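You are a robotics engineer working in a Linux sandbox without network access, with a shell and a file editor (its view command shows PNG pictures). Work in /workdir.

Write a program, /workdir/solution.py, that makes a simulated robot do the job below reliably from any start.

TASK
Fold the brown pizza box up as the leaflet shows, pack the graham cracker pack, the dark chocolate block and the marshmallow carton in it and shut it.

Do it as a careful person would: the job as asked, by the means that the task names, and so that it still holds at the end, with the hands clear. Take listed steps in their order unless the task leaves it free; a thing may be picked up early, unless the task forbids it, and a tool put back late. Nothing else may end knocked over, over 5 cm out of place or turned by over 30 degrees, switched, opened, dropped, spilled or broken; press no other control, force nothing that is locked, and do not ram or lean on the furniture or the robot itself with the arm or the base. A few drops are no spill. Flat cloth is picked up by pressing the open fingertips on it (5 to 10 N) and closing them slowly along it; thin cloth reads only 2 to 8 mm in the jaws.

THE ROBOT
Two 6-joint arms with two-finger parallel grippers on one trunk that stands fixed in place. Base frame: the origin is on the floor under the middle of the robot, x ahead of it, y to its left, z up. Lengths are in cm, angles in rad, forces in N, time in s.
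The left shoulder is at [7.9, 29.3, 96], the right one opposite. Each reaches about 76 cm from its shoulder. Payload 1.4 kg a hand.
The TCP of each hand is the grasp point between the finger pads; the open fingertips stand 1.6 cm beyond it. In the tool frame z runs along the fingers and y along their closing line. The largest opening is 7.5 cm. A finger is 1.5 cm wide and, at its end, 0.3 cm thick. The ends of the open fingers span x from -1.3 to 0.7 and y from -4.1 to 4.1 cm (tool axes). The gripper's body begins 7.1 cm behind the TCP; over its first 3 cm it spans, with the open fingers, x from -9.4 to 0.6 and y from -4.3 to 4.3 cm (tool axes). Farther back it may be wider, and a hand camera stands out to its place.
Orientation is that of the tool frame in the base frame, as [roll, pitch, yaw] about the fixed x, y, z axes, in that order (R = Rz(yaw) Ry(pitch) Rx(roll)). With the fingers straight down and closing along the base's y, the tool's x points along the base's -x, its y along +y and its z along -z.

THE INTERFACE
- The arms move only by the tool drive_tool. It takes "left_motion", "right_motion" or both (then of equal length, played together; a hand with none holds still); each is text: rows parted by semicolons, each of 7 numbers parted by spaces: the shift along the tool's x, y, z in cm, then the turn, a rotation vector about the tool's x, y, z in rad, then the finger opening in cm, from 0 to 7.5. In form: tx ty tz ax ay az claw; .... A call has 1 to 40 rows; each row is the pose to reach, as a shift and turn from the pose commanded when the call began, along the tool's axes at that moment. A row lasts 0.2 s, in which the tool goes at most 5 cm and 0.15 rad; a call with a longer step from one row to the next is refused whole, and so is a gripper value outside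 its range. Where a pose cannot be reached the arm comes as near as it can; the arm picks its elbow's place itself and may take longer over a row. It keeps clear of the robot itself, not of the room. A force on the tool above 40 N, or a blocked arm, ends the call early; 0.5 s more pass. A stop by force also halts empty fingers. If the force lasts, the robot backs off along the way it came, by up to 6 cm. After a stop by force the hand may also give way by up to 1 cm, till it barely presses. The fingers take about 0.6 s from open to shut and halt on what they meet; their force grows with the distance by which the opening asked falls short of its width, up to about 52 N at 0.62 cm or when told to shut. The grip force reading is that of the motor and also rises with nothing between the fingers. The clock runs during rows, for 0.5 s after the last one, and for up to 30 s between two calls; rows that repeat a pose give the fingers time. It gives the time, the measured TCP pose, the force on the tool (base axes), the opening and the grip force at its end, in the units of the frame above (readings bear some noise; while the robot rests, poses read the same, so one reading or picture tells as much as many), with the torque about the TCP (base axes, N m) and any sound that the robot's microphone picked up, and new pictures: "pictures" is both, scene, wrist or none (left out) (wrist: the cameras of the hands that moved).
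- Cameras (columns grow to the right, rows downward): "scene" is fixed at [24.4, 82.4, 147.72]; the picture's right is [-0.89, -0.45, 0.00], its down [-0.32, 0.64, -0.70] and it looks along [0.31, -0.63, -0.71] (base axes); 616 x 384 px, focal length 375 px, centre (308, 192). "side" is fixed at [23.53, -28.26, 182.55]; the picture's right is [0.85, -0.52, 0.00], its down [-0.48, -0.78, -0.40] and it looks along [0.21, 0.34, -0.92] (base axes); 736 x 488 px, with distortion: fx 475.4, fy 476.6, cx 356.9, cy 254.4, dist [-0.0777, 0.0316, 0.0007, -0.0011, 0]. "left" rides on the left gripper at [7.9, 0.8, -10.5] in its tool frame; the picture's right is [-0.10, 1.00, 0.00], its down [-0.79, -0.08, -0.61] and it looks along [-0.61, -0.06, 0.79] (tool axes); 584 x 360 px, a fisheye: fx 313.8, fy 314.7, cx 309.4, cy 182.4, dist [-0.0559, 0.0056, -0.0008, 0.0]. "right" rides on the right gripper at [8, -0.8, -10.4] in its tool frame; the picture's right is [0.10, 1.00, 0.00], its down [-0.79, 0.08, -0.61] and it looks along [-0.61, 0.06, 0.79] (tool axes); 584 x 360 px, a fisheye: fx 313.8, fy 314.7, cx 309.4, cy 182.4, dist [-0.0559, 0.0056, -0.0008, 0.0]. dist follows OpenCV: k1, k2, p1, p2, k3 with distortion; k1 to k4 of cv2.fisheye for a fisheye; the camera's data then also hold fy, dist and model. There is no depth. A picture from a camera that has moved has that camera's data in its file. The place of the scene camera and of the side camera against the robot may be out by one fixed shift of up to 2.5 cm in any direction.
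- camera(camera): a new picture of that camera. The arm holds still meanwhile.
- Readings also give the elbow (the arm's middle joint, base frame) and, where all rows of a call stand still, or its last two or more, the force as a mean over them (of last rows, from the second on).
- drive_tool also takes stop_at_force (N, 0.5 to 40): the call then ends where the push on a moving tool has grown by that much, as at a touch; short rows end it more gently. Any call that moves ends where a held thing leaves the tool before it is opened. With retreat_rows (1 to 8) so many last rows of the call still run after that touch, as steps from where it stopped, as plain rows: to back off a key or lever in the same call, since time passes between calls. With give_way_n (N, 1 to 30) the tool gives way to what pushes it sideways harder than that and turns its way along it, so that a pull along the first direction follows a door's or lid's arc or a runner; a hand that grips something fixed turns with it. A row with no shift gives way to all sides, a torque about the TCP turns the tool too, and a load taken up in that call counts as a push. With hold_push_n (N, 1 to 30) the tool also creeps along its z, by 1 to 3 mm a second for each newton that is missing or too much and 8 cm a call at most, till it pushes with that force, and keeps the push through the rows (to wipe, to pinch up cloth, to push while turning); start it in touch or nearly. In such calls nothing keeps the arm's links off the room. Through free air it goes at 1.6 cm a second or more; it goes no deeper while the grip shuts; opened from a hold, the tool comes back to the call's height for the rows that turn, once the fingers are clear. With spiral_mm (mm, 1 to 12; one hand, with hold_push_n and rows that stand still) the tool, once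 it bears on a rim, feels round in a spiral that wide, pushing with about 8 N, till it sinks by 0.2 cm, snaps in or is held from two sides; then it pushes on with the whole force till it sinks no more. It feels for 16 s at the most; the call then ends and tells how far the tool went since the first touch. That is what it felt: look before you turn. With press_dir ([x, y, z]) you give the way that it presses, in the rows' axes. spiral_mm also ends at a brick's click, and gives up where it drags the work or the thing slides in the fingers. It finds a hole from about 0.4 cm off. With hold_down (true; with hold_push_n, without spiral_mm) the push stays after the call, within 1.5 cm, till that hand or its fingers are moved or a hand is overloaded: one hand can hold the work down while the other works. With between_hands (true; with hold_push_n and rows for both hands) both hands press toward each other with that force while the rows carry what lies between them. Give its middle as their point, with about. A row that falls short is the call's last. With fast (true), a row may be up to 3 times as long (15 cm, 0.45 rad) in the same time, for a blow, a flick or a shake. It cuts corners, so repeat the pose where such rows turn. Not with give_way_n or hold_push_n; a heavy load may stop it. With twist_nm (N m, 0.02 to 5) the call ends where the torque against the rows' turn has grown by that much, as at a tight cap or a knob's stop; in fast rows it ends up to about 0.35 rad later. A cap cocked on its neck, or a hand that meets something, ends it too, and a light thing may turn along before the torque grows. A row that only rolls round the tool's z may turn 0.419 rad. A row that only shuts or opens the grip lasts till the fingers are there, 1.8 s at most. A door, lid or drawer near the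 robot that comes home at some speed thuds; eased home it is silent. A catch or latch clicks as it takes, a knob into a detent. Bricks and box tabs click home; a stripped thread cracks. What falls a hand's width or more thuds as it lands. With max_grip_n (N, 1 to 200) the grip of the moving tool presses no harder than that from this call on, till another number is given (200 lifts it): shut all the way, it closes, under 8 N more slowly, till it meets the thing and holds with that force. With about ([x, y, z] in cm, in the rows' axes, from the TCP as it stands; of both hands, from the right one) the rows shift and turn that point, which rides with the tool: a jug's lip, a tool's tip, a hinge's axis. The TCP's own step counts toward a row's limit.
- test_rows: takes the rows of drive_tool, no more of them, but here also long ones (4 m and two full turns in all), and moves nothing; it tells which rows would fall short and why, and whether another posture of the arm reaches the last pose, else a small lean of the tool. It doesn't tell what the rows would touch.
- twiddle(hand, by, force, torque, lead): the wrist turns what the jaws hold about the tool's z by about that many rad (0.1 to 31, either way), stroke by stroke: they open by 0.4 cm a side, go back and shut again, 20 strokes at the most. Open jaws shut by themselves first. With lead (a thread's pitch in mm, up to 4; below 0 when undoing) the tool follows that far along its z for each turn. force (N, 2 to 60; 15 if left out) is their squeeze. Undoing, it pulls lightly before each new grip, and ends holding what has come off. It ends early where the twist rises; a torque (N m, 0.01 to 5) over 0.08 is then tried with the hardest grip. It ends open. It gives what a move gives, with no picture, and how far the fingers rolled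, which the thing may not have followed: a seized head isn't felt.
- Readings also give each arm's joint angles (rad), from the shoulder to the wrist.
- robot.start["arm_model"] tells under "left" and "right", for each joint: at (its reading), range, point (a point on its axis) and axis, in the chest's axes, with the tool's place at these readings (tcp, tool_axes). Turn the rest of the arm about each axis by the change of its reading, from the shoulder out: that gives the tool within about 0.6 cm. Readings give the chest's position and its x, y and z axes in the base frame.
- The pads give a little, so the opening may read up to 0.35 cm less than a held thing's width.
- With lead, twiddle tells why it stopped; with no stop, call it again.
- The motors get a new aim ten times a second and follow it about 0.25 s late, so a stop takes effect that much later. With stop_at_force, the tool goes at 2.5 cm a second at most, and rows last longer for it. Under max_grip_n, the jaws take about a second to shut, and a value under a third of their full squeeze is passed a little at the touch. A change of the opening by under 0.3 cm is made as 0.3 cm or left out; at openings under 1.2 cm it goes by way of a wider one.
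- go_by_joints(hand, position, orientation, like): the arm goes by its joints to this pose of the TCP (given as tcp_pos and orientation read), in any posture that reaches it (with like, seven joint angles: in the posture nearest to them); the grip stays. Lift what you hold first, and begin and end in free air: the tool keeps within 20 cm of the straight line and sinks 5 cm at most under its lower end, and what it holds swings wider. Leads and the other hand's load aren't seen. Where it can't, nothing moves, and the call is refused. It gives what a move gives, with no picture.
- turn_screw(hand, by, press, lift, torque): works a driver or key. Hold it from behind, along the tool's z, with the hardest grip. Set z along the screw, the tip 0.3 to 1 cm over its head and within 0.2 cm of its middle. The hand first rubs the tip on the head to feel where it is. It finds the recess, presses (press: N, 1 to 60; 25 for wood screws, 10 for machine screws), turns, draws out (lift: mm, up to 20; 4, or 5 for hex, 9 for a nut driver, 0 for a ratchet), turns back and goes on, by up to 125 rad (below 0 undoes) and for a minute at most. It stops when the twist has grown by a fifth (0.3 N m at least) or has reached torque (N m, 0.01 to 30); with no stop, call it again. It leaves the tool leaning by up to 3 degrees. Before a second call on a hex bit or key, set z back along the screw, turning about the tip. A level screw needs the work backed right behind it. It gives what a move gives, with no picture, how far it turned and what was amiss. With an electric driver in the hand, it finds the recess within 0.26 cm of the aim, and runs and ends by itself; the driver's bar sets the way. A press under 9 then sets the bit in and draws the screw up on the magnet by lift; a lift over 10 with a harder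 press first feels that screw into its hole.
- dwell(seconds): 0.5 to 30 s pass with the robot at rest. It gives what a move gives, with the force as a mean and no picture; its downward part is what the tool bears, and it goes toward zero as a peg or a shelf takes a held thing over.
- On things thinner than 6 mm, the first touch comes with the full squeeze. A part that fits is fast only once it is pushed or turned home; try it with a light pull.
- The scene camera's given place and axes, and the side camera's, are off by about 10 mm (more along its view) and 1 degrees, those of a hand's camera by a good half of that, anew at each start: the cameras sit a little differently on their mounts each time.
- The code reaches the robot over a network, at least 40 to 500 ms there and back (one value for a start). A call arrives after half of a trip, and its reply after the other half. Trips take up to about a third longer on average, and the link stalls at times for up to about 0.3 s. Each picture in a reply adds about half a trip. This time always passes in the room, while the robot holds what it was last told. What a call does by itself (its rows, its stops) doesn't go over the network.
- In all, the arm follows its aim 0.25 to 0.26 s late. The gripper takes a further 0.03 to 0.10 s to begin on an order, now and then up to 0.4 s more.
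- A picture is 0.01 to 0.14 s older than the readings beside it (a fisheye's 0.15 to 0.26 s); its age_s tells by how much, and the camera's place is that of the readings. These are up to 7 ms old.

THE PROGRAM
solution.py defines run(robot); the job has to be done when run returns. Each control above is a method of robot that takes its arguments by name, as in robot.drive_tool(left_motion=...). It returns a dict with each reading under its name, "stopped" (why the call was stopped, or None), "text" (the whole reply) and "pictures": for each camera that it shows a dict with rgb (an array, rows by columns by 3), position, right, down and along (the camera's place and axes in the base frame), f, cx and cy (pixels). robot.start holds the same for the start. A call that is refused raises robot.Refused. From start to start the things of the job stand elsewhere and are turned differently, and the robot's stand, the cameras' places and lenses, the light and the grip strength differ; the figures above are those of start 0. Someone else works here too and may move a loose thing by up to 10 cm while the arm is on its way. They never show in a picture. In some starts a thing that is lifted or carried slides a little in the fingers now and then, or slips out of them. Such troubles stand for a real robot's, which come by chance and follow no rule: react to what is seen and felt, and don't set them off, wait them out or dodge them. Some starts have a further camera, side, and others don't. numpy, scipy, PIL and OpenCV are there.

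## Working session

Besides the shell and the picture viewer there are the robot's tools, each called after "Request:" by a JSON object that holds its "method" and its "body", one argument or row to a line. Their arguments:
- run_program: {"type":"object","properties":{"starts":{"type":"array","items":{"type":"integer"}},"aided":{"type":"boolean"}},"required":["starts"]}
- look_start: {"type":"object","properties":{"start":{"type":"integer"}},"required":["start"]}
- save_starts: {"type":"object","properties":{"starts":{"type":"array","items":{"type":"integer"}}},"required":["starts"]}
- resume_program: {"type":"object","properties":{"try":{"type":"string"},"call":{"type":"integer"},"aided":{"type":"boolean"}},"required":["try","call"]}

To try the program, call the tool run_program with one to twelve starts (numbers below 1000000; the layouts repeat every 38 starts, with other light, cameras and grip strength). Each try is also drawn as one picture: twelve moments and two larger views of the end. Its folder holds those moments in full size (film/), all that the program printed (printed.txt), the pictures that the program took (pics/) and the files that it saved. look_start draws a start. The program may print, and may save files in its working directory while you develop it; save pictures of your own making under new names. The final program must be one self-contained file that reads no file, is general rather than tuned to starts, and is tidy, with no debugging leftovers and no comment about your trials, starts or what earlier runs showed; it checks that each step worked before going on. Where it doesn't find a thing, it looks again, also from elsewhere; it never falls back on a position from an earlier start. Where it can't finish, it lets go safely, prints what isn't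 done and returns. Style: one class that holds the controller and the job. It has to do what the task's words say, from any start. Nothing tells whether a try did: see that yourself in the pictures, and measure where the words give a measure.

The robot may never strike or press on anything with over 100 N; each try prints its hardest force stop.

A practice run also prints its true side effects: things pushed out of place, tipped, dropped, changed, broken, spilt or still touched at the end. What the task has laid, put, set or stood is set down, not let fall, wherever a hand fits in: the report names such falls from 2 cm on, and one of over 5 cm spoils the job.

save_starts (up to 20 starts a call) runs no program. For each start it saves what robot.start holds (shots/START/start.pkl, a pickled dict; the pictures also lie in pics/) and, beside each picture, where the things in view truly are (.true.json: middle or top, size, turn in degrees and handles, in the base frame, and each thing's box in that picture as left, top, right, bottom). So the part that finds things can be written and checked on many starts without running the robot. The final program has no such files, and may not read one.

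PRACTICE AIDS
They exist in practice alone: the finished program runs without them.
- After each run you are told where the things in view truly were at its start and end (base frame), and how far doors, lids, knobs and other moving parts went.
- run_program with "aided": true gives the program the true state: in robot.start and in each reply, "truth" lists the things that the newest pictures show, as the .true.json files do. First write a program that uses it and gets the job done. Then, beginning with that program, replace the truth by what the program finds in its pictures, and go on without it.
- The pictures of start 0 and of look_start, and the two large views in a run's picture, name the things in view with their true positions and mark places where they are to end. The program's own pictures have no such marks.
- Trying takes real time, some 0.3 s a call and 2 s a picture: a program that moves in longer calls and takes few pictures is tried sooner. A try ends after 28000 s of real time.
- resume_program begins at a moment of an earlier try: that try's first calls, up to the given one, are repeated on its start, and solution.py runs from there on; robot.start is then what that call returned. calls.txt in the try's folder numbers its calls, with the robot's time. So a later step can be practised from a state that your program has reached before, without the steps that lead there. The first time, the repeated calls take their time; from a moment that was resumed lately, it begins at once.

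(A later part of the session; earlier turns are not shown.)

```bash
cd /workdir; cat src/i_pack.py; cat src/k_job.py
```

```text
    # ------------------------------------------------------------ packing

    def snack_pose(self, name):
        """A snack's middle and axes in the box's frame."""
        (middle, R, _), (origin, Rb) = self.things[name], self.box_frame()
        return (middle - origin) @ Rb, Rb.T @ R

    def plan_carry(self, name, spin, way):
        """Chooses the hand and its axes on a snack, where it lies and on its way down; gives the cost and the choice."""
        half, (middle, axes) = SNACKS[name][0], self.snack_pose(name)
        pitch, roll, finger, flip = grid(range(-15, 51, 5), (0, 8, -8), (1, -1), (0, 1))
        taking, laying = axes @ straddling(Y, 0, roll, pitch, finger), spin @ turn(2, flip * np.pi) @ straddling(Y, 0, 0, pitch, finger)
        spots = np.array([middle + 9 * Z, middle, way[0] + 5 * Z, way[-1] + half[2] * Z])
        gaps, cost = 2 * half[1] + np.array([2.6, 2.6, 0, 0]), ((pitch - 15) / 20) ** 2 + (roll / 5) ** 2
        options = []
        for hand in HANDS:
            numbers, costs, _ = self.postures(hand, spots, np.stack([taking, taking, laying, laying], 1), np.minimum(gaps, 7.5), cost,
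                                              touching=[name, *self.packed, 'near back ear', 'far back ear'], best=1)
            options += [(cost, hand, axes.T @ taking[i], laying[i], way) for i, cost in zip(numbers, costs)]
        return self.cheapest(options)

    def plan_pack(self, name):
        passing, landing, resting = SNACKS[name][1]
        return self.plan_carry(name, np.eye(3), np.array([(0, passing, 3), (0, landing, 2.8), (0, landing, .5), (0, resting, .45), (0, resting, 0)]) + CARD * Z)

    def carry(self, name, hand, grip, laying, way):
        """Takes a snack by its long sides and lays it down, the middle of its underside going this way; or back, if that is blocked."""
        half = SNACKS[name][0]
        (middle, axes), wide = self.snack_pose(name), min(7.5, 2 * half[1] + 2.6)
        height = max(2 * half[2] - 1.5, .3 + lowest(axes @ grip, wide))
        self.park(OTHER[hand])
        self.hover(hand, middle + 9 * Z, axes @ grip, wide, thing=name)
        middle, axes = self.snack_pose(name)
        tip, R, way = middle + (height - half[2]) * Z, axes @ grip, way + height * Z
        self.move(hand, [tip + 7 * Z, tip + 3 * Z, tip], R, wide, speed=1.5)
        self.move(hand, [tip] * 6, R, 0, max_grip_n=8)
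        self.check_grip(hand, name)
        self.found.discard(name)
        self.packed.discard(name)
        self.move(hand, tip + 7 * Z, R, 0, speed=2)
        self.check_grip(hand, name)
        self.swing(hand, way[0] + 4 * Z, laying)
        self.check_grip(hand, name)
        if self.glance(hand, 'box'):
            self.move(hand, [*way, way[-1] - .1 * Z], laying, 0, speed=.7)
        if self.tip(hand)[0][2] > way[-1, 2] + 1.3:
            self.move(hand, np.r_[self.tip(hand)[0][:2], way[0, 2] + 4], laying, 0, speed=1.5)
            self.swing(hand, tip + 7 * Z, R)
            way, laying = [tip], R
            self.move(hand, tip, R, 0, speed=.7)
        gap = self.readings[hand + '_finger_gap'] + .8
        self.move(hand, [way[-1]] * 3, laying, gap, speed=.5)
        self.move(hand, way[-1] + np.outer([2.5, 9], Z), laying, gap, speed=1.5)

    def check_grip(self, hand, name):
        if abs(self.readings[hand + '_finger_gap'] - 2 * SNACKS[name][0][1]) > .8:
            raise RuntimeError(f'the {name} is not in the fingers as it should be')

    def swing(self, hand, goal, R):
        """Takes what the hand holds straight across, turning it the way that the wrist allows."""
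        tip = self.tip(hand)[0]
        start, end = self.joints(hand), self.joints_for(hand, np.array(goal, float), R)
        share = np.linspace(0, 1, 9)[1:, None]
        turned = self.box_frame()[1].T @ self.mounting(hand)[0] @ chain(hand, start + share * (end - start) + self.value(hand)[:6])[1]
        self.move(hand, tip + share * (goal - tip), turned, 0, speed=3)

    def locate(self, *names):
        """Looks down into the box for snacks; those that are not in there are found on the table."""
        x, y, yaw = grid(np.arange(-6, 6.1, .5), np.arange(-8, 8.1, .5), np.radians(np.arange(0, 180, 6)))
        for look in range(3):
            origin = self.box_frame()[0]
            hand = HANDS[int(origin[1] < 15)]
            postures = self.viewpoints(hand, origin, (30, 38), 2000)
            eyes = np.array([self.camera_pose({'name': hand, 'joints': q})[0] for q in postures])
            pictures = self.view_from(hand, postures[np.argsort(length(eyes[:, :2] - origin[:2]))])
            self.assume('box', doubt=(.4, .4, .02))
            if not self.confirm('box', pictures):
                self.observe()
                if not look:
                    continue
            origin, Rb = self.box_frame()
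            poses = np.c_[np.c_[x, y] @ Rb[:2, :2].T + origin[:2], yaw + self.box[2]]
            names = [name for name in names if not (pictures and self.find_packed(name, pictures[0], poses))]
            if not names:
                return
        for name in names:
            self.packed.discard(name)
            self.seek(name, self.overview())
            if np.abs(self.snack_pose(name)[0][:2]).max() < 8:
                self.packed.add(name)

    def find_packed(self, name, picture, poses):
        """Tells if a snack's colour fills its outline at one of these poses in the box, and if so, keeps that pose."""
        before = self.estimates()
        self.packed.add(name)
        self.search(name, [picture], poses, .5)
        self.fit(picture, name)
        if cv2.mean(picture[name].clip(0), self.shadow(picture, name)[0])[0] < .35:
            self.state, self.spread = before
            return False
        self.found.add(name)
        return True

    def lies_well(self, name, tolerance):
        """Tells if a snack lies in the box, clear of the wings' way and within so much of its lane."""
        if name not in self.packed:
            return False
        (middle, axes), (half, lanes) = self.snack_pose(name), SNACKS[name]
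        extent = np.abs(axes[:2]) @ half
        return abs(middle[0]) + extent[0] < 7.2 + .2 * tolerance and abs(middle[1] - lanes[2]) + extent[1] < half[1] + tolerance

    def pack_snack(self, name):
        self.tried.clear()
        for attempt in range(6):
            if self.lies_well(name, 2 + attempt):
                return
            if name in self.packed:
                cost, *choice = self.plan_pack(name)
                if cost > COLLIDING:
                    continue
            else:
                choice = self.arrange(name, lambda: self.plan_pack(name), STORE)
            self.attempt(self.carry, name, *choice)
            self.locate(*self.packed | {name})
        if name not in self.packed:
            raise RuntimeError(f'the {name} does not get into the box')

    def check_packing(self):
        for name in 2 * list(SNACKS):
            if name not in self.packed:
                self.pack_snack(name)
        if len(self.packed) < len(SNACKS):
            raise RuntimeError('the snacks do not stay in the box')

    # ------------------------------------------------------------ making room

    def course(self, thing, goal, shares):
        """Rotations and shifts, in the box's frame, that take a thing these shares of its way to a goal."""
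        start, (origin, Rb) = self.value(thing), self.box_frame()
        middle, way = (np.r_[start[:2], self.table] - origin) @ Rb, np.r_[(goal - start)[:2], 0] @ Rb
        spins = turn(2, np.multiply(shares, goal[2] - start[2]))
        return spins, middle - spins @ middle + np.outer(shares, way)

    def way_is_clear(self, thing, goal, carried=False):
        """Tells if a thing can slide to a goal, or at least lie there, well on the table and without coming near anything else."""
        (R, t), (plate, local, _), (origin, Rb) = self.plates(thing), RIMS[thing], self.box_frame()
        spins, shifts = self.course(thing, goal, [1] if carried else np.linspace(0, 1, 8))
        weight, inside, room = (6 * Y, 4, 2) if thing == 'box' else (self.snack_pose(thing)[0], 8, 3)
        points = np.r_[[weight], ((apply(R[plate], local) + t[plate])[::2] - origin) @ Rb]
        points = (points @ np.swapaxes(spins, 1, 2) + shifts[:, None]) @ Rb.T + origin
        blocks = {**self.things, **({} if thing == 'box' else self.panel_blocks(self.folds, 0))}
        gaps = (distance_to_block(points, block).min(1) for name, block in blocks.items() if name != thing and name not in self.packed)
        return outside(self.top, points[-1, 0]) < -inside and all(gap.min() > (room if carried else min(gap[0] - .1, 2)) for gap in gaps)

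    def handles(self, thing):
        return [side for side in LIFT_HOLDS if thing == 'box' and self.folds[side] > 50]

    def plan_slide(self, thing, goal):
        """Chooses how to slide a thing: the box by a raised side if it has one, else, without turning, under pressing fingertips."""
        walls = self.handles(thing)
        if not (walls or goal[2] == self.value(thing)[2]) or not self.way_is_clear(thing, goal):
            return np.inf,
        if walls:
            wall, place, pitch, finger = grid(range(len(walls)), (0, -4, 4), range(-40, 41, 10), (1, -1))
            out = np.array([PANELS[side][1] for side in walls])[wall.astype(int)]
            tips, gap = 8.75 * out + np.outer(place, Y) + 3 * Z, 3.5
            R, cost = straddling(out.T, 0, 2, pitch, finger), (pitch / 45) ** 2 + (place / 8) ** 2
        else:
            skew, pitch = grid(range(0, 360, 10), range(-20, 61, 5))
            spot, gap = CARD * Z if thing == 'box' else self.snack_pose(thing)[0] + PLATES[thing][1] * Z, 1.5
            tips, R, cost = np.tile(spot, (len(skew), 1)), straddling(Y, skew, 0, pitch, 1), (pitch / 40) ** 2
        (spin,), (shift,) = self.course(thing, goal, [1])
        ends = tips @ spin.T + shift if walls else tips + SLIP * shift
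        path = np.stack([tips + 7 * Z, tips, ends, ends + 7 * Z], 1)
        states = [self.folds] * 2 + [dict.fromkeys(PANELS, 0.) if thing == 'box' else self.folds] * 2
        options = []
        for hand in HANDS:
            numbers, costs, _ = self.postures(hand, path, np.stack([R, R, spin @ R, spin @ R], 1), gap, cost, states, [thing, *walls], -8 * Z, best=1, stepwise=True)
            options += [(cost, self.slide, goal, hand, tips[i], R[i], gap, walls and walls[int(wall[i])]) for i, cost in zip(numbers, costs)]
        return self.cheapest(options)

    def slide(self, thing, goal, hand, tip, R, gap, wall):
        spins, shifts = self.course(thing, goal, np.linspace(0, 1, 7))
        if wall:
            angle = self.folds[wall]
            self.take_wall(hand, wall, tip, R, 0)
            tips = apply(spins, tip) + shifts + .1 * Z
            self.move(hand, tips, spins @ R, 0, speed=1.5)
            self.move(hand, tips[-1] + .8 * np.clip(tips[-1] - self.tip(hand)[0], -1.5, 1.5) * [1, 1, 0], spins[-1] @ R, 0, speed=1)
            self.assume(thing, goal, (1, 1, .05))
            self.assume(wall, angle, 3)
            return self.leave_wall(hand, tip, R)
        tip, press = tip + lowest(R, gap) * Z, 12 if thing == 'box' else 6
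        tips = tip + SLIP * shifts
        self.park(OTHER[hand])
        self.hover(hand, tip + 7 * Z, R, gap, thing=thing)
        self.touch(hand, tip, R, gap)
        self.move(hand, tip, R, gap, -press * Z, speed=1)
        self.move(hand, tips, R, gap, press * (.4 * unit(tips[-1] - tips[0]) - Z), speed=1.2)
        self.move(hand, [tips[-1], tips[-1] + 7 * Z], R, gap, speed=1.5)
        self.assume(thing, goal, (1, 1, .05))

    def plan_transfer(self, name, goal):
        """Chooses how to carry a snack to a free place; gives the cost, the action and its choice."""
        if not self.way_is_clear(name, goal, True):
            return np.inf,
        (middle, axes), ((spin,), (shift,)) = self.snack_pose(name), self.course(name, goal, [1])
        cost, *choice = self.plan_carry(name, spin @ axes, (spin @ middle + shift) * [1, 1, 0] + np.outer([3, 0], Z))
        return cost, self.carry, *choice

    def better_place(self, thing, planner, ideal, cost):
        """How to get a thing to a place at which a plan is easier, near the ideal one and the present one; or None."""
        start, scale = self.value(thing), np.array([4, 8, .25] if thing == 'box' else [6, 6, 1])
        yaws = np.arange(-.6, .91, .15) if self.handles(thing) else [start[2]] + [0] * (thing in SNACKS)
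        goals = np.transpose(grid(np.arange(30, 55 if thing == 'box' else 63, 2), np.arange(-43, 29, 3), yaws))
        goals = goals[np.argsort(length((goals - ideal) / scale) + .4 * length((goals - start) / scale) + self.chance.random(len(goals)) / 2)]
        best, tried = (min(cost - 3, HOPELESS), None), 0
        for plan_shift, goal in product([self.plan_transfer] * (thing in SNACKS) + [self.plan_slide], goals):
            effort, *shift = plan_shift(thing, goal)
            if effort < COLLIDING:
                self.state[SLOTS[thing]] = goal
                best = self.cheapest([best, (planner()[0], shift)])
                self.state[SLOTS[thing]] = start
                tried += 1
            if best[1] and best[0] < EASY - 2 + tried / 3 or tried > (12 if best[0] < COLLIDING - 2 and thing == 'box' else 150):
                break
        return best[1]

    def arrange(self, thing, planner, ideal):
        """Gives a planner's choice, after shifting the thing to a better place if need be."""
        cost, *choice = planner()
        for shifts in range(5):
            shift = cost > EASY + 3 * shifts and self.better_place(thing, planner, ideal, cost)
            if not shift:
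                break
            self.attempt(shift[0], thing, *shift[1:])
            self.tried.clear()
            if thing == 'box':
                self.observe([{side: self.folds[side] for side in self.handles(thing)}])
            else:
                self.seek(thing, self.overview())
            cost, *choice = planner()
        if cost >= HOPELESS:
            raise RuntimeError(f'the hands cannot get at the {thing}')
        return choice

    # ------------------------------------------------------------ the job

    def attempt(self, action, *arguments):
        try:
            action(*arguments)
        except RuntimeError as trouble:
            print(f'Starting this step afresh, as {trouble}.')
            self.release()

    def fold(self, *steps):
        """Takes steps till the last one is seen to have worked, each time the first whose crease is not bent enough.

        A step is: its crease, the least angle, the angles that it usually leaves, its planner and action, a good place for the box,
        and the angles that it may leave when it fails.
        """
        tries = np.zeros(len(steps))
        while True:
            wanting = [self.folds[name] < least * (1 - .025 * count) for (name, least, *_), count in zip(steps, tries)]
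            if not wanting[-1]:
                return
            number = max((k + 1 for k in range(len(steps)) if not wanting[k]), default=0)
            name, _, hoped, planner, action, ideal, *mishaps = steps[number]
            tries[number] += 1
            if tries[number] == 1:
                self.tried.clear()
            if tries[number] > 7:
                raise RuntimeError(f'the {name} does not stay folded')
            choice = self.arrange('box', lambda: planner(name), ideal)
            before = {crease: self.folds[crease] for crease in hoped}
            self.attempt(action, name, *choice)
            self.observe([hoped, before, {crease: (hoped[crease] + before[crease]) / 2 for crease in hoped}, *mishaps])

    def lock(self, *steps):
        """Folds the front wall by these steps, and presses it down till its tabs are heard to click."""
        for _ in range(4):
            self.fold(*steps)
            if not self.locked:
                self.attempt(self.seat_tabs, 'wall top', *self.arrange('box', lambda: self.plan_seat('wall top'), STATION))
                self.observe([{name: self.folds[name] for name in FRONT}, steps[-2][2]])
            if self.locked:
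                return
        print('The tabs of the inner wall were not heard to click.')

    def plan_stow(self, name):
        """The cost of a snack's place: for packing it from there, and for lying where the box is to be folded."""
        place, (middle, R, half) = self.box, self.things[name]
        self.state[SLOTS['box']] = PACKING_STATION
        cost = self.plan_pack(name)[0]
        self.state[SLOTS['box']] = place
        return min(cost, HOPELESS) + 12 * (middle[1] + np.abs(R[1]) @ half > STATION[1] - 23),

    def stow(self):
        for name in 2 * sorted(SNACKS, key=lambda name: self.value(name)[1]):
            with suppress(RuntimeError):
                self.arrange(name, lambda: self.plan_stow(name), STORE)

    def chores(self):
        """What the job consists of, in the order of the leaflet."""

        def start(name):
            return name, 7, {name: 15}, self.plan_start, self.start_flap, STATION

        def lift(side):
            return start(side), (side, 58, {side: 74}, self.plan_raise, self.raise_flap, STATION)

        def crease(side):
            ears = {name: -14 for name in PANELS if PANELS[name][0] == side}
            return *lift(side), (side, 87.5, {side: 88, **ears}, self.plan_crease, self.crease, STATION)

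        def ear(name):
            return f'folding the {name}', self.fold, (name, 70, {name: 88, PANELS[name][0]: 88}, self.plan_ear, self.fold_ear, STATION)

        def lid(*angles):
            return dict(zip(LID, angles))

        def twist(name, least, angle, ideal):
            return name, least, {**lid(32, 4, -6), name: angle}, self.plan_twist, self.twist, ideal

        return [('finding the things', self.survey),
                ('making room', self.stow),
                *((f'raising the {side}', self.fold, *lift(side)) for side in LIFT_HOLDS),
                *((f'creasing the {side}', self.fold, *crease(side)) for side in LIFT_HOLDS),
                ('loosening the inner wall', self.fold, start('inner wall')),
                ear('near front ear'), ear('far front ear'),
                ('locking the front wall', self.lock, start('inner wall'),
                 ('front wall', 30, dict(zip(FRONT, (46, 8, 16))), self.plan_front, self.roll_front, STATION),
                 ('inner wall', 80, dict(zip(FRONT, (90, 80, 98))), self.plan_lock, self.lock_front, STATION)),
                ear('near back ear'), ear('far back ear'),
                ('raising the back wall', self.fold, start('lid flap'), ('back wall', 22, lid(37, 9, 2), self.plan_lid, self.raise_lid, STATION)),
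                ('folding the near wing', self.fold, twist('near wing', 83, 90, (44, 8, .1))),
                ('folding the far wing', self.fold, twist('far wing', 83, 90, (45, 7, .6))),
                ('folding the lid flap', self.fold, twist('lid flap', 50, 66, (44, 8, .2))),
                ('setting the box to be packed', self.arrange, 'box', lambda: self.plan_shut('lid'), PACKING_STATION),
                *((f'packing the {name}', self.pack_snack, name) for name in SNACKS),
                ('checking what is packed', self.check_packing),
                ('shutting the lid', self.fold, (*twist('lid flap', 38, 66, (44, 8, .2)), lid(60, 30, 66)),
                 ('lid', 86, lid(89, 92, 87), self.plan_shut, self.shut_lid, PACKING_STATION, lid(84, 60, 66), lid(84, 60, 0)))]

    def work(self):
        chores = self.chores()
        try:
            for what, action, *arguments in chores:
                if what not in self.finished:
                    action(*arguments)
                    self.finished.add(what)
        except RuntimeError as trouble:
            print(f'Giving up, as {trouble}. Not done: {", ".join(what for what, *_ in chores if what not in self.finished)}.')
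            self.release()
        for hand in self.parked:
            with suppress(RuntimeError):
                self.park(hand)


def run(robot):
    BoxJob(robot).work()
```

```bash
cd /workdir; for s in 263 264 265; do echo == $s; cat runs/089_start$s/printed.txt; wc -l runs/089_start$s/calls.txt; grep -n -i -E "stopp|force|reach|left the" runs/089_start$s/calls.txt | cut -c1-260 | tail -12; done; head -5 runs/089_start263/calls.txt | cut -c1-400; ls runs/089_start263 runs/089_start263/film
```

```text
== 263
Starting this step afresh, as the right arm stopped: stopped in row 6 (right hand): the force on the tool passed its limit at 40 N (the readings are from after the stop); the commanded pose is now the measured one.
Starting this step afresh, as the right arm stopped: stopped in row 6 (right hand): the force on the tool passed its limit at 40 N (the readings are from after the stop); the commanded pose is now the measured one.
Starting this step afresh, as the right arm stopped: stopped in row 6 (right hand): the force on the tool passed its limit at 40 N (the readings are from after the stop); the commanded pose is now the measured one.
Giving up, as the hands cannot get at the dark chocolate block. Not done: packing the dark chocolate block, packing the marshmallow carton, packing the graham cracker pack, checking what is packed, shutting the lid.
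711 runs/089_start263/calls.txt
== 264
Starting this step afresh, as the right arm stopped: stopped in row 10 (right hand): the force on the tool passed its limit at 57 N (the readings are from after the stop); the commanded pose is now the measured one.
Starting this step afresh, as the right arm stopped: stopped in row 10 (right hand): the force on the tool passed its limit at 61 N (the readings are from after the stop); the commanded pose is now the measured one.
Giving up, as the hands cannot get at the marshmallow carton. Not done: packing the marshmallow carton, packing the graham cracker pack, checking what is packed, shutting the lid.
862 runs/089_start264/calls.txt
== 265
Starting this step afresh, as the right arm stopped: stopped in row 1 (right hand): the held thing left the tool; the commanded pose is now the measured one.
Starting this step afresh, as the right arm stopped: out of reach.
Starting this step afresh, as the right arm stopped: out of reach.
Starting this step afresh, as the right arm stopped: out of reach.
Starting this step afresh, as the right arm stopped: out of reach.
Giving up, as the graham cracker pack does not get into the box. Not done: packing the graham cracker pack, checking what is packed, shutting the lid.
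753 runs/089_start265/calls.txt
1 1.0 s go_by_joints
2 3.7 s drive_tool
3 4.6 s go_by_joints
4 7.4 s drive_tool
5 7.7 s camera
runs/089_start263:
calls.txt
film
film.png
pics
printed.txt
solution.py

runs/089_start263/film:
00_0s.png
01_85s.png
02_171s.png
03_319s.png
04_595s.png
05_756s.png
06_1011s.png
07_1206s.png
08_1446s.png
09_1586s.png
10_1715s.png
11_1915s.png
```

```bash
cd /workdir; cat src/c_rig.py; nproc
```

```text
class BoxJob:
    """Moves the arms, keeps track of the box and the things round it, and does the job."""

    def __init__(self, robot):
        self.robot = robot
        self.readings = dict(robot.start)
        self.chance = np.random.default_rng(0)
        self.state = np.zeros(sum(map(len, SLOTS.values())))
        self.spread = np.diag(np.concatenate([*UNKNOWNS.values()]) ** 2.)
        self.state[SLOTS['table']] = CHEST[2] - 22
        self.top = rectangle(80, 17, 110)[::-1, ::-1]
        self.cameras = {camera: self.develop(camera, picture) for camera, picture in robot.start['pictures'].items() if camera not in HANDS}
        self.fixed, self.mounts = list(self.cameras), {}
        for hand in HANDS:
            (p, R), (position, axes) = self.read_pose(hand), pose_of(robot.start['pictures'][hand])
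            self.mounts[hand] = (position - p) @ R, R.T @ axes
        self.found, self.packed, self.finished, self.locked = set(), set(), set(), {}
        self.parked, self.aim, self.busy, self.tried, self.doubted = {}, {}, set(), [], np.zeros(3)
        self.gap = {hand: min(7.5, self.readings[hand + '_finger_gap']) for hand in HANDS}

    # ------------------------------------------------------------ frames and readings

    @property
    def box(self):
        return self.value('box')

    @property
    def table(self):
        return self.value('table')[0]

    @property
    def folds(self):
        return {name: self.state[SLOTS[name][0]] for name in PANELS}

    @property
    def things(self):
        """Blocks round the leaflet and the snacks that have been found."""
        halves = {name: SNACKS[name][0] if name in SNACKS else LEAFLET_HALF for name in self.found}
        return {name: (np.r_[self.value(name)[:2], self.table + half[2] + CARD * (name in self.packed)], turn(2, self.value(name)[2]), half) for name, half in halves.items()}

    def call(self, control, **arguments):
        try:
            reply = getattr(self.robot, control)(**arguments)
        except self.robot.Refused as refusal:
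            raise RuntimeError(f'{control} was refused: {refusal}')
        self.readings.update(reply)
        if self.folds['front wall'] > 25 and any(line.startswith('heard') and 'click' in line for line in reply['text'].splitlines()):
            self.locked = {'front wall': 90, 'wall top': 84, 'inner wall': 96, 'near front ear': 90, 'far front ear': 90}
            for name, angle in self.locked.items():
                self.assume(name, angle)
        return reply

    def joints(self, hand):
        return np.delete(self.readings[hand + '_joint angles'], 2)

    def bent(self, hand, q):
        """The joints' readings, with what the gears give under the load behind the motors."""
        return q - FLEX * (inverse(hand, *self.aim[hand]) - q) if hand in self.aim else q

    def read_pose(self, hand):
        R = Rotation.from_euler('xyz', self.readings[hand + '_orientation']).as_matrix()
        return np.array(self.readings[hand + '_tcp_pos']), R

    def box_frame(self):
        return np.r_[self.box[:2], self.table], turn(2, self.box[2])

    def off_table(self, points):
        """A cost for pressing at points of the box's frame that lie near the table's edge; without end beyond it."""
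        origin, Rb = self.box_frame()
        inside = -outside(self.top, origin + points @ Rb.T)
        return np.where(inside > 0, 3 * np.maximum(0, 2.5 - inside) ** 2, np.inf)

    def mounting(self, hand):
        """R and t from the frame in which an arm is read to the room."""
        errors = self.value(hand)
        R = rotation(errors[9:12])
        return R, CHEST - R @ CHEST + errors[6:9]

    def tip(self, hand, at=TIP):
        """Where a point of the hand truly is, and the hand's axes, in the box's frame."""
        p, R = chain(hand, self.bent(hand, self.joints(hand)) + self.value(hand)[:6])[:2]
        (Rm, tm), (origin, Rb) = self.mounting(hand), self.box_frame()
        return (Rm @ (p + R @ at) + tm - origin) @ Rb, Rb.T @ Rm @ R

    def joints_for(self, hand, tips, R, at=TIP):
        """The readings with which a point of the hand is at these places of the box's frame."""
        (Rm, tm), (origin, Rb) = self.mounting(hand), self.box_frame()
        p = ((tips - apply(R, at)) @ Rb.T + origin - tm) @ Rm
        return inverse(hand, p, Rm.T @ Rb @ R) - self.value(hand)[:6]

    def yielding(self, hand, q, force, at=TIP):
        """How far the soft joints give way while a point of the hand pushes with a force."""
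        p, R, origins, axes = chain(hand, q)
        levers = np.cross(axes, (p + apply(R, at))[..., None, :] - origins) / 100
        return apply(levers, apply(self.box_frame()[1], force)) * (1 + FLEX) / STIFF

    @staticmethod
    def bearable(hand, q, lead):
        """The share of a lead of the command over the joints that does not count as a blocked arm."""
        (p, R), (aim, axes) = chain(hand, q)[:2], chain(hand, q + lead)[:2]
        return 1 / np.maximum(1, np.maximum(length(aim - p) / MOST_LAG, length(axes - R).max(-1) / MOST_TWIST))

    def leading(self, hand, q, lead):
        return q + lead * self.bearable(hand, q, lead)[..., None]

    # ------------------------------------------------------------ planning

    def balls(self, hand, q, gap):
        Rm, tm = self.mounting(hand)
        return (arm_balls(hand, q + self.value(hand)[:6], gap) @ Rm.T + tm).astype(np.float32)

    def panel_blocks(self, folds, above=.6):
        origin, Rb = self.box_frame()
        blocks = {}
        for name, (R, t) in panel_frames(folds).items():
            low, high = PANELS[name][3].min(0), PANELS[name][3].max(0)
            middle = R @ np.r_[(low + high) / 2, 0] + t
            if middle[2] > above:
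                blocks[name] = origin + Rb @ middle, Rb @ R, np.r_[high - low, CARD] / 2
        return blocks

    def room(self, balls, folds=None, touching=()):
        """Free space around an arm, less what it should keep; the fingers may touch the table and what is named."""
        above = balls[..., 2] - RADII - self.table - .5
        least = np.minimum(above[..., ~IS_FINGER].min(-1), 2 * above[..., IS_ROOT].min(-1))
        least = np.minimum(least, clear_of_trunk(balls))
        for name, block in {**self.things, **self.panel_blocks(folds or self.folds)}.items():
            free = distance_to_block(balls, block) - RADII - np.where(IS_FINGER, -.5, .5)
            least = np.minimum(least, (free[..., ~IS_FINGER] if name in touching else free).min(-1))
        return least

    @staticmethod
    def apart(a, b):
        """Free space between the balls of two arms, less what they should keep."""
        squares = (a * a).sum(-1)[..., :, None] + (b * b).sum(-1)[..., None, :] - 2 * a @ np.swapaxes(b, -1, -2)
        keep = np.float32(RADII + np.repeat([.4, 1, 2.4], [len(FINGERS), len(PALM), len(LINKS)]))
        return (np.sqrt(np.maximum(squares, 0)) - (keep[:, None] + keep)).min((-1, -2))

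    def postures(self, hand, tips, R, gap, cost=0., states=(None,), touching=(), force=(0, 0, 0), at=TIP, best=250, stepwise=False, firm=25):
        """Ranks unlike ways to hold the hand (first axis) on a path (second axis); gives their numbers, costs and balls.

        The hand keeps clear of the box in all the states, or stepwise in the one for each place of the path.
        `firm` is the cost of a posture in which the soft joints cannot bring up the force.
        """
        q = self.joints_for(hand, np.asarray(tips, float), R if R.ndim == 4 else R[:, None], at)
        lead = self.yielding(hand, q, force, at)
        share = self.bearable(hand, q, lead)
        aim = q + lead * share[..., None]
        margin = np.minimum(slack(q), slack(aim)).min(1)
        cost = cost + sum(2.5 * (length(q[:, 0] - old) < .3) for which, old in self.tried if which == hand)
        cost = cost + firm * (1 - share.min(1)) ** 2 + 4 * np.maximum(0, 1 - margin / .2) ** 2 + np.where(margin < .03, np.inf, 0)
        kept = np.argsort(cost)[:1200]
        kept = kept[cost[kept] < HOPELESS]
        if not len(kept):
            return kept, cost[kept], np.zeros((0, q.shape[1], len(RADII), 3))
        balls = self.balls(hand, q[kept], gap)
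        free = np.min([self.room(balls[:, k:k + 1] if stepwise else balls, folds, touching).min(1) for k, folds in enumerate(states)], 0)
        if np.any(force):
            free = np.minimum(free, clear_of_trunk(arm_balls(hand, aim[kept], gap)).min(1))
        cost = cost[kept] + self.tightness(free, 2)
        order = np.argsort(cost)
        kinds = (balls[order][:, [0, -1]][:, :, LANDMARKS] // 3).reshape(len(order), -1)
        order = order[np.sort(np.unique(kinds, axis=0, return_index=True)[1])][:best]
        return kept[order], cost[order], balls[order]

    @staticmethod
    def tightness(free, ample):
        return 4 * np.maximum(0, 1 - free / ample) ** 2 + np.where(free < 0, COLLIDING, 0)

    def best_pair(self, first, second):
        """The cheapest two postures in which each arm goes its path clear of the other, that stands at its path's end."""
        best, (numbers, costs, others) = (HOPELESS, None, None), second
        for number, cost, balls in zip(*first):
            totals, free = cost + costs, np.full(len(costs), 3.)
            for mine, theirs in [(k, -1) for k in range(len(balls))[::-1]] + [(-1, k) for k in range(others.shape[1] - 1)]:
                left = totals + self.tightness(free, 3) < best[0]
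                free[left] = np.minimum(free[left], self.apart(balls[mine], others[left, theirs]))
            totals += self.tightness(free, 3)
            if totals.min(initial=np.inf) < best[0]:
                best = totals.min(), number, numbers[totals.argmin()]
        return best

    @staticmethod
    def cheapest(options):
        return min(options, key=lambda option: option[0], default=(np.inf,))

    def route(self, hand, goal, gap):
        """Joint angles that lead through free air to the goal, or None."""
        start, other = self.joints(hand), OTHER[hand]
        still = self.balls(other, self.joints(other), self.gap[other])

        def free(q):
            balls = self.balls(hand, q, gap)
            return np.minimum(np.minimum(self.room(balls), self.apart(balls, still)), balls[..., 0, 2] - self.table - 1)

        def line(a, b):
            return np.linspace(a, b, 2 + int(np.abs(b - a).max() / .06))[1:]

        def passes(path):
            near = np.minimum(ends[0] + 4 * length(path - start), ends[1] + 4 * length(path - goal))
            return (free(path) > np.minimum(2, near) - .3).all()

        ends = free(np.array([start, goal]))
        if ends[1] < -.5:
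            return None
        if passes(line(start, goal)):
            return line(start, goal)
        for spread in (.15, .3, .6):
            vias = start + self.chance.random((300, 1)) * (goal - start) + self.chance.normal(0, spread, (300, 6))
            vias = vias[(slack(vias) > .05) & (free(vias) > 3)]
            for via in vias[np.argsort(length(vias - start) + length(vias - goal))][:60]:
                path = np.r_[line(start, via), line(via, goal)]
                if passes(path):
                    return path
        return None

    # ------------------------------------------------------------ moving

    def take_bearing(self, hand):
        """Makes the pose that the arm is commanded to known, by commanding one."""
        p, R = self.read_pose(hand)
        self.call('go_by_joints', hand=hand, position=[float(v) for v in p + .5 * Z], like=self.readings[hand + '_joint angles'],
                  orientation=self.readings[hand + '_orientation'])
        self.aim[hand] = p + .5 * Z, R

    def drive(self, hand, q, gaps, speed, **options):
        """Commands the poses of these joint angles, one after the other, at about `speed` cm a row."""
        self.follow(hand, zip(*chain(hand, q)[:2], np.broadcast_to(gaps, len(q))), speed, **options)

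    def follow(self, hand, poses, speed, **options):
        """Commands places, axes and openings. Card that slides out from between open fingers stops the arms, but is no trouble."""
        (p0, R0), gap0, rows = self.aim.get(hand) or self.read_pose(hand), self.gap[hand] or self.readings[hand + '_finger_gap'], []
        for p, R, gap in poses:
            swing = rotvec(R0.T @ R)
            count = int(max(length(p - p0) / speed, length(swing) / min(.14, speed / 15), min(4, abs(gap - gap0) / speed / 1.5))) + 1
            rows += [(p0 + t * (p - p0), R0 @ rotation(t * swing), gap and gap0 + t * (gap - gap0)) for t in np.arange(1, count + 1) / count]
            p0, R0, gap0 = p, R, gap
        for first in range(0, len(rows), 40):
            part, aims, other = rows[first:first + 40], dict(self.aim), OTHER[hand]
            p0, R0 = self.aim.pop(hand, None) or self.read_pose(hand)
            text = '; '.join(' '.join(f'{v:.4f}' for v in (*(p - p0) @ R0, *rotvec(R0.T @ R), gap)) for p, R, gap in part)
            reply = self.call('drive_tool', **{hand + '_motion': text}, **options)
            self.gap[hand] = part[-1][2]
            if reply['stopped']:
                self.aim.clear()
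                slid = re.search(r'row (\d+).*left the tool', reply['stopped'])
                rest = rows[first + int(slid[1]) - 1:] if slid else []
                if rest and rest[0][2]:
                    if other in self.busy and other in aims:
                        self.take_bearing(other)
                        self.follow(other, [(*aims[other], self.gap[other])], 1.5)
                    self.take_bearing(hand)
                    self.gap[hand] = rest[0][2]
                    return self.follow(hand, rest, speed, **options)
            if reply['stopped'] or 'out of reach' in reply['text']:
                raise RuntimeError(f'the {hand} arm stopped: {reply["stopped"] or "out of reach"}')
            if hand in aims:
                self.aim[hand] = part[-1][:2]

    def move(self, hand, tips, R, gap, force=(0, 0, 0), at=TIP, speed=3., **options):
        """Takes a point of the hand through places of the box's frame, pushing there with a force."""
        q = self.joints_for(hand, np.atleast_2d(np.array(tips, float)), R, at)
        if slack(q).min() < -.05:
            raise RuntimeError(f'the {hand} arm cannot reach')
        self.drive(hand, np.clip(self.leading(hand, q, self.yielding(hand, q, force, at)), LOW, HIGH), gap, speed, **options)

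    def pinch(self, hand, tips, R, gaps=0, force=(0, 0, 0), finger=0):
        """Shuts the fingers on card, by way of these openings of the finger on that side, and feels if it is there."""
        gaps = np.broadcast_to(gaps, len(tips))
        self.move(hand, tips, R, gaps * (gaps > 1), force, pad(gaps, finger), 1, max_grip_n=45)
        if self.readings[hand + '_finger_gap'] < .08:
            raise RuntimeError(f'the {hand} fingers have missed the card')

    def shove(self, hand, tips, R, gap, at, forces, frames, limits, speed=.8):
        """Pushes through places one at a time, learning from each miss what more force it takes, in turning frames."""
        learnt = np.zeros(3)
        for tip, axes, force, frame, limit in zip(tips, np.broadcast_to(R, (len(tips), 3, 3)), forces, frames, np.array(limits)):
            for _ in range(3):
                learnt = np.clip(learnt, -limit, limit)
                self.move(hand, tip, axes, gap, force + frame @ learnt, at, speed)
                give = self.yielding(hand, self.joints(hand), np.eye(3), at)
                miss = tip - self.tip(hand, at)[0]
                learnt = learnt + .8 * np.linalg.solve(100 / (1 + FLEX) * (give * STIFF) @ give.T, miss) @ frame
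                if miss @ frame[:, 2] < 1.2:
                    break
        return force + frame @ np.clip(learnt, -limit, limit)

    def travel(self, hand, goal, gap):
        """Goes through free air, empty-handed, to these joint angles; the other arm makes way if it has to."""
        if hand not in self.aim or length(self.aim[hand][0] - self.read_pose(hand)[0]) > 3:
            self.take_bearing(hand)
        path = self.route(hand, goal, max(gap, self.gap[hand]))
        if path is None and OTHER[hand] not in self.busy:
            self.busy.add(hand)
            self.park(OTHER[hand])
            self.busy.discard(hand)
            path = self.route(hand, goal, max(gap, self.gap[hand]))
        if path is None:
            raise RuntimeError(f'no free way for the {hand} arm')
        self.drive(hand, np.r_[path[(len(path) - 1) % 2::2], [goal]], gap, 4.8, max_grip_n=200)

    def choose_parking(self):
        """For each arm, the resting posture that hides the least of the table from the fixed cameras."""
        swing, shoulder = grid((-.5, -.8, -1.1, -1.4), (-.1, -.45, -.8))
        q = np.c_[swing, shoulder, 1.7 - .5 * shoulder, np.tile([1.3, 1.57, -.45], (len(swing), 1))]
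        spots = np.transpose(grid(range(24, 66, 4), range(-36, 52, 4), self.table))
        for hand in HANDS:
            balls = self.balls(hand, q, 7.5)
            cost = 9 * (self.room(balls) < 1) - .03 * (swing + shoulder)
            for camera in self.fixed:
                eye = self.cameras[camera]['pose'][0]
                cost += (length(np.cross(balls[:, :, None] - eye, unit(spots - eye))) < RADII[:, None]).any(1).mean(1)
            self.parked[hand] = q[cost.argmin()]

    def park(self, *hands):
        for hand in hands:
            if length(self.joints(hand) - self.parked[hand]) > .2:
                self.travel(hand, self.parked[hand], self.gap[hand])

    def glance(self, hand, thing):
        """Tells if a thing still lies where it did, as far as a hand's camera sees it; a doubt is not raised twice."""
        self.assume(thing, doubt=(.3, .3, .012) if thing == 'box' else (.8, .8, .1))
        if self.fit(self.picture(hand), thing) >= 0 or self.busy or length(self.value(thing) - self.doubted) < 2.5:
            return True
        self.doubted = self.value(thing)
        return False

    def hover(self, hand, tip, R, gap, at=TIP, thing='box'):
        """Goes to a place over the work, and checks from there that it still lies where it did."""
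        self.tried.append((hand, self.joints_for(hand, np.array(tip, float), R, at)))
        self.travel(hand, self.tried[-1][1], gap)
        if not self.glance(hand, thing):
            del self.tried[-1]
            raise RuntimeError(f'the {thing} is not where it was')

    def touch(self, hand, tip, R, gap, at=TIP):
        """Sets the fingertips down gently on a place."""
        self.move(hand, tip + Z, R, gap, at=at)
        self.move(hand, tip - .4 * Z, R, gap, at=at, speed=.6)

    def withdraw(self, hand, height=9):
        """Lifts a hand off the work, slantwise if the other arm is in the way."""
        (tip, R), other = self.tip(hand), OTHER[hand]
        ways = np.c_[(*grid((0, -3, 3, -6, 6), (0, -3, 3, -6, 6)), np.full(25, max(height - tip[2], 2)))]
        q = self.joints_for(hand, tip + Z + np.multiply.outer([.3, .6, 1], ways - Z), R)
        balls = self.balls(hand, q, self.gap[hand])
        free = np.minimum(self.apart(balls, self.balls(other, self.joints(other), self.gap[other])), self.room(balls) + 1)
        way = ways[(np.minimum(np.minimum(free, 20 * slack(q)), 2).min(0) - .05 * length(ways)).argmax()]
        self.move(hand, [tip + .8 * Z, tip + way], R, self.gap[hand])
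        self.busy.discard(hand)

    def release(self):
        """Sets down and lets go of whatever the hands hold, and lifts them clear."""
        self.call('dwell', seconds=.5)
        for hand in sorted(HANDS, key=lambda hand: hand in self.busy):
            (tip, R), width = self.tip(hand), self.readings[hand + '_finger_gap']
            if tip[2] > 26 or length(self.joints(hand) - self.parked[hand]) < .2:
                continue
            if not self.gap[hand] and width > 3:
                with suppress(RuntimeError):
                    self.move(hand, np.r_[tip[:2], .8], R, 0, speed=1, stop_at_force=10)
            with suppress(RuntimeError):
                self.drive(hand, self.joints(hand)[None], 7.5 if self.gap[hand] else np.clip(width + 1.5, 4.5, 7.5) * (width > .08), .5)
            with suppress(RuntimeError):
                self.withdraw(hand, tip[2] + 8)
        self.busy.clear()
2
```

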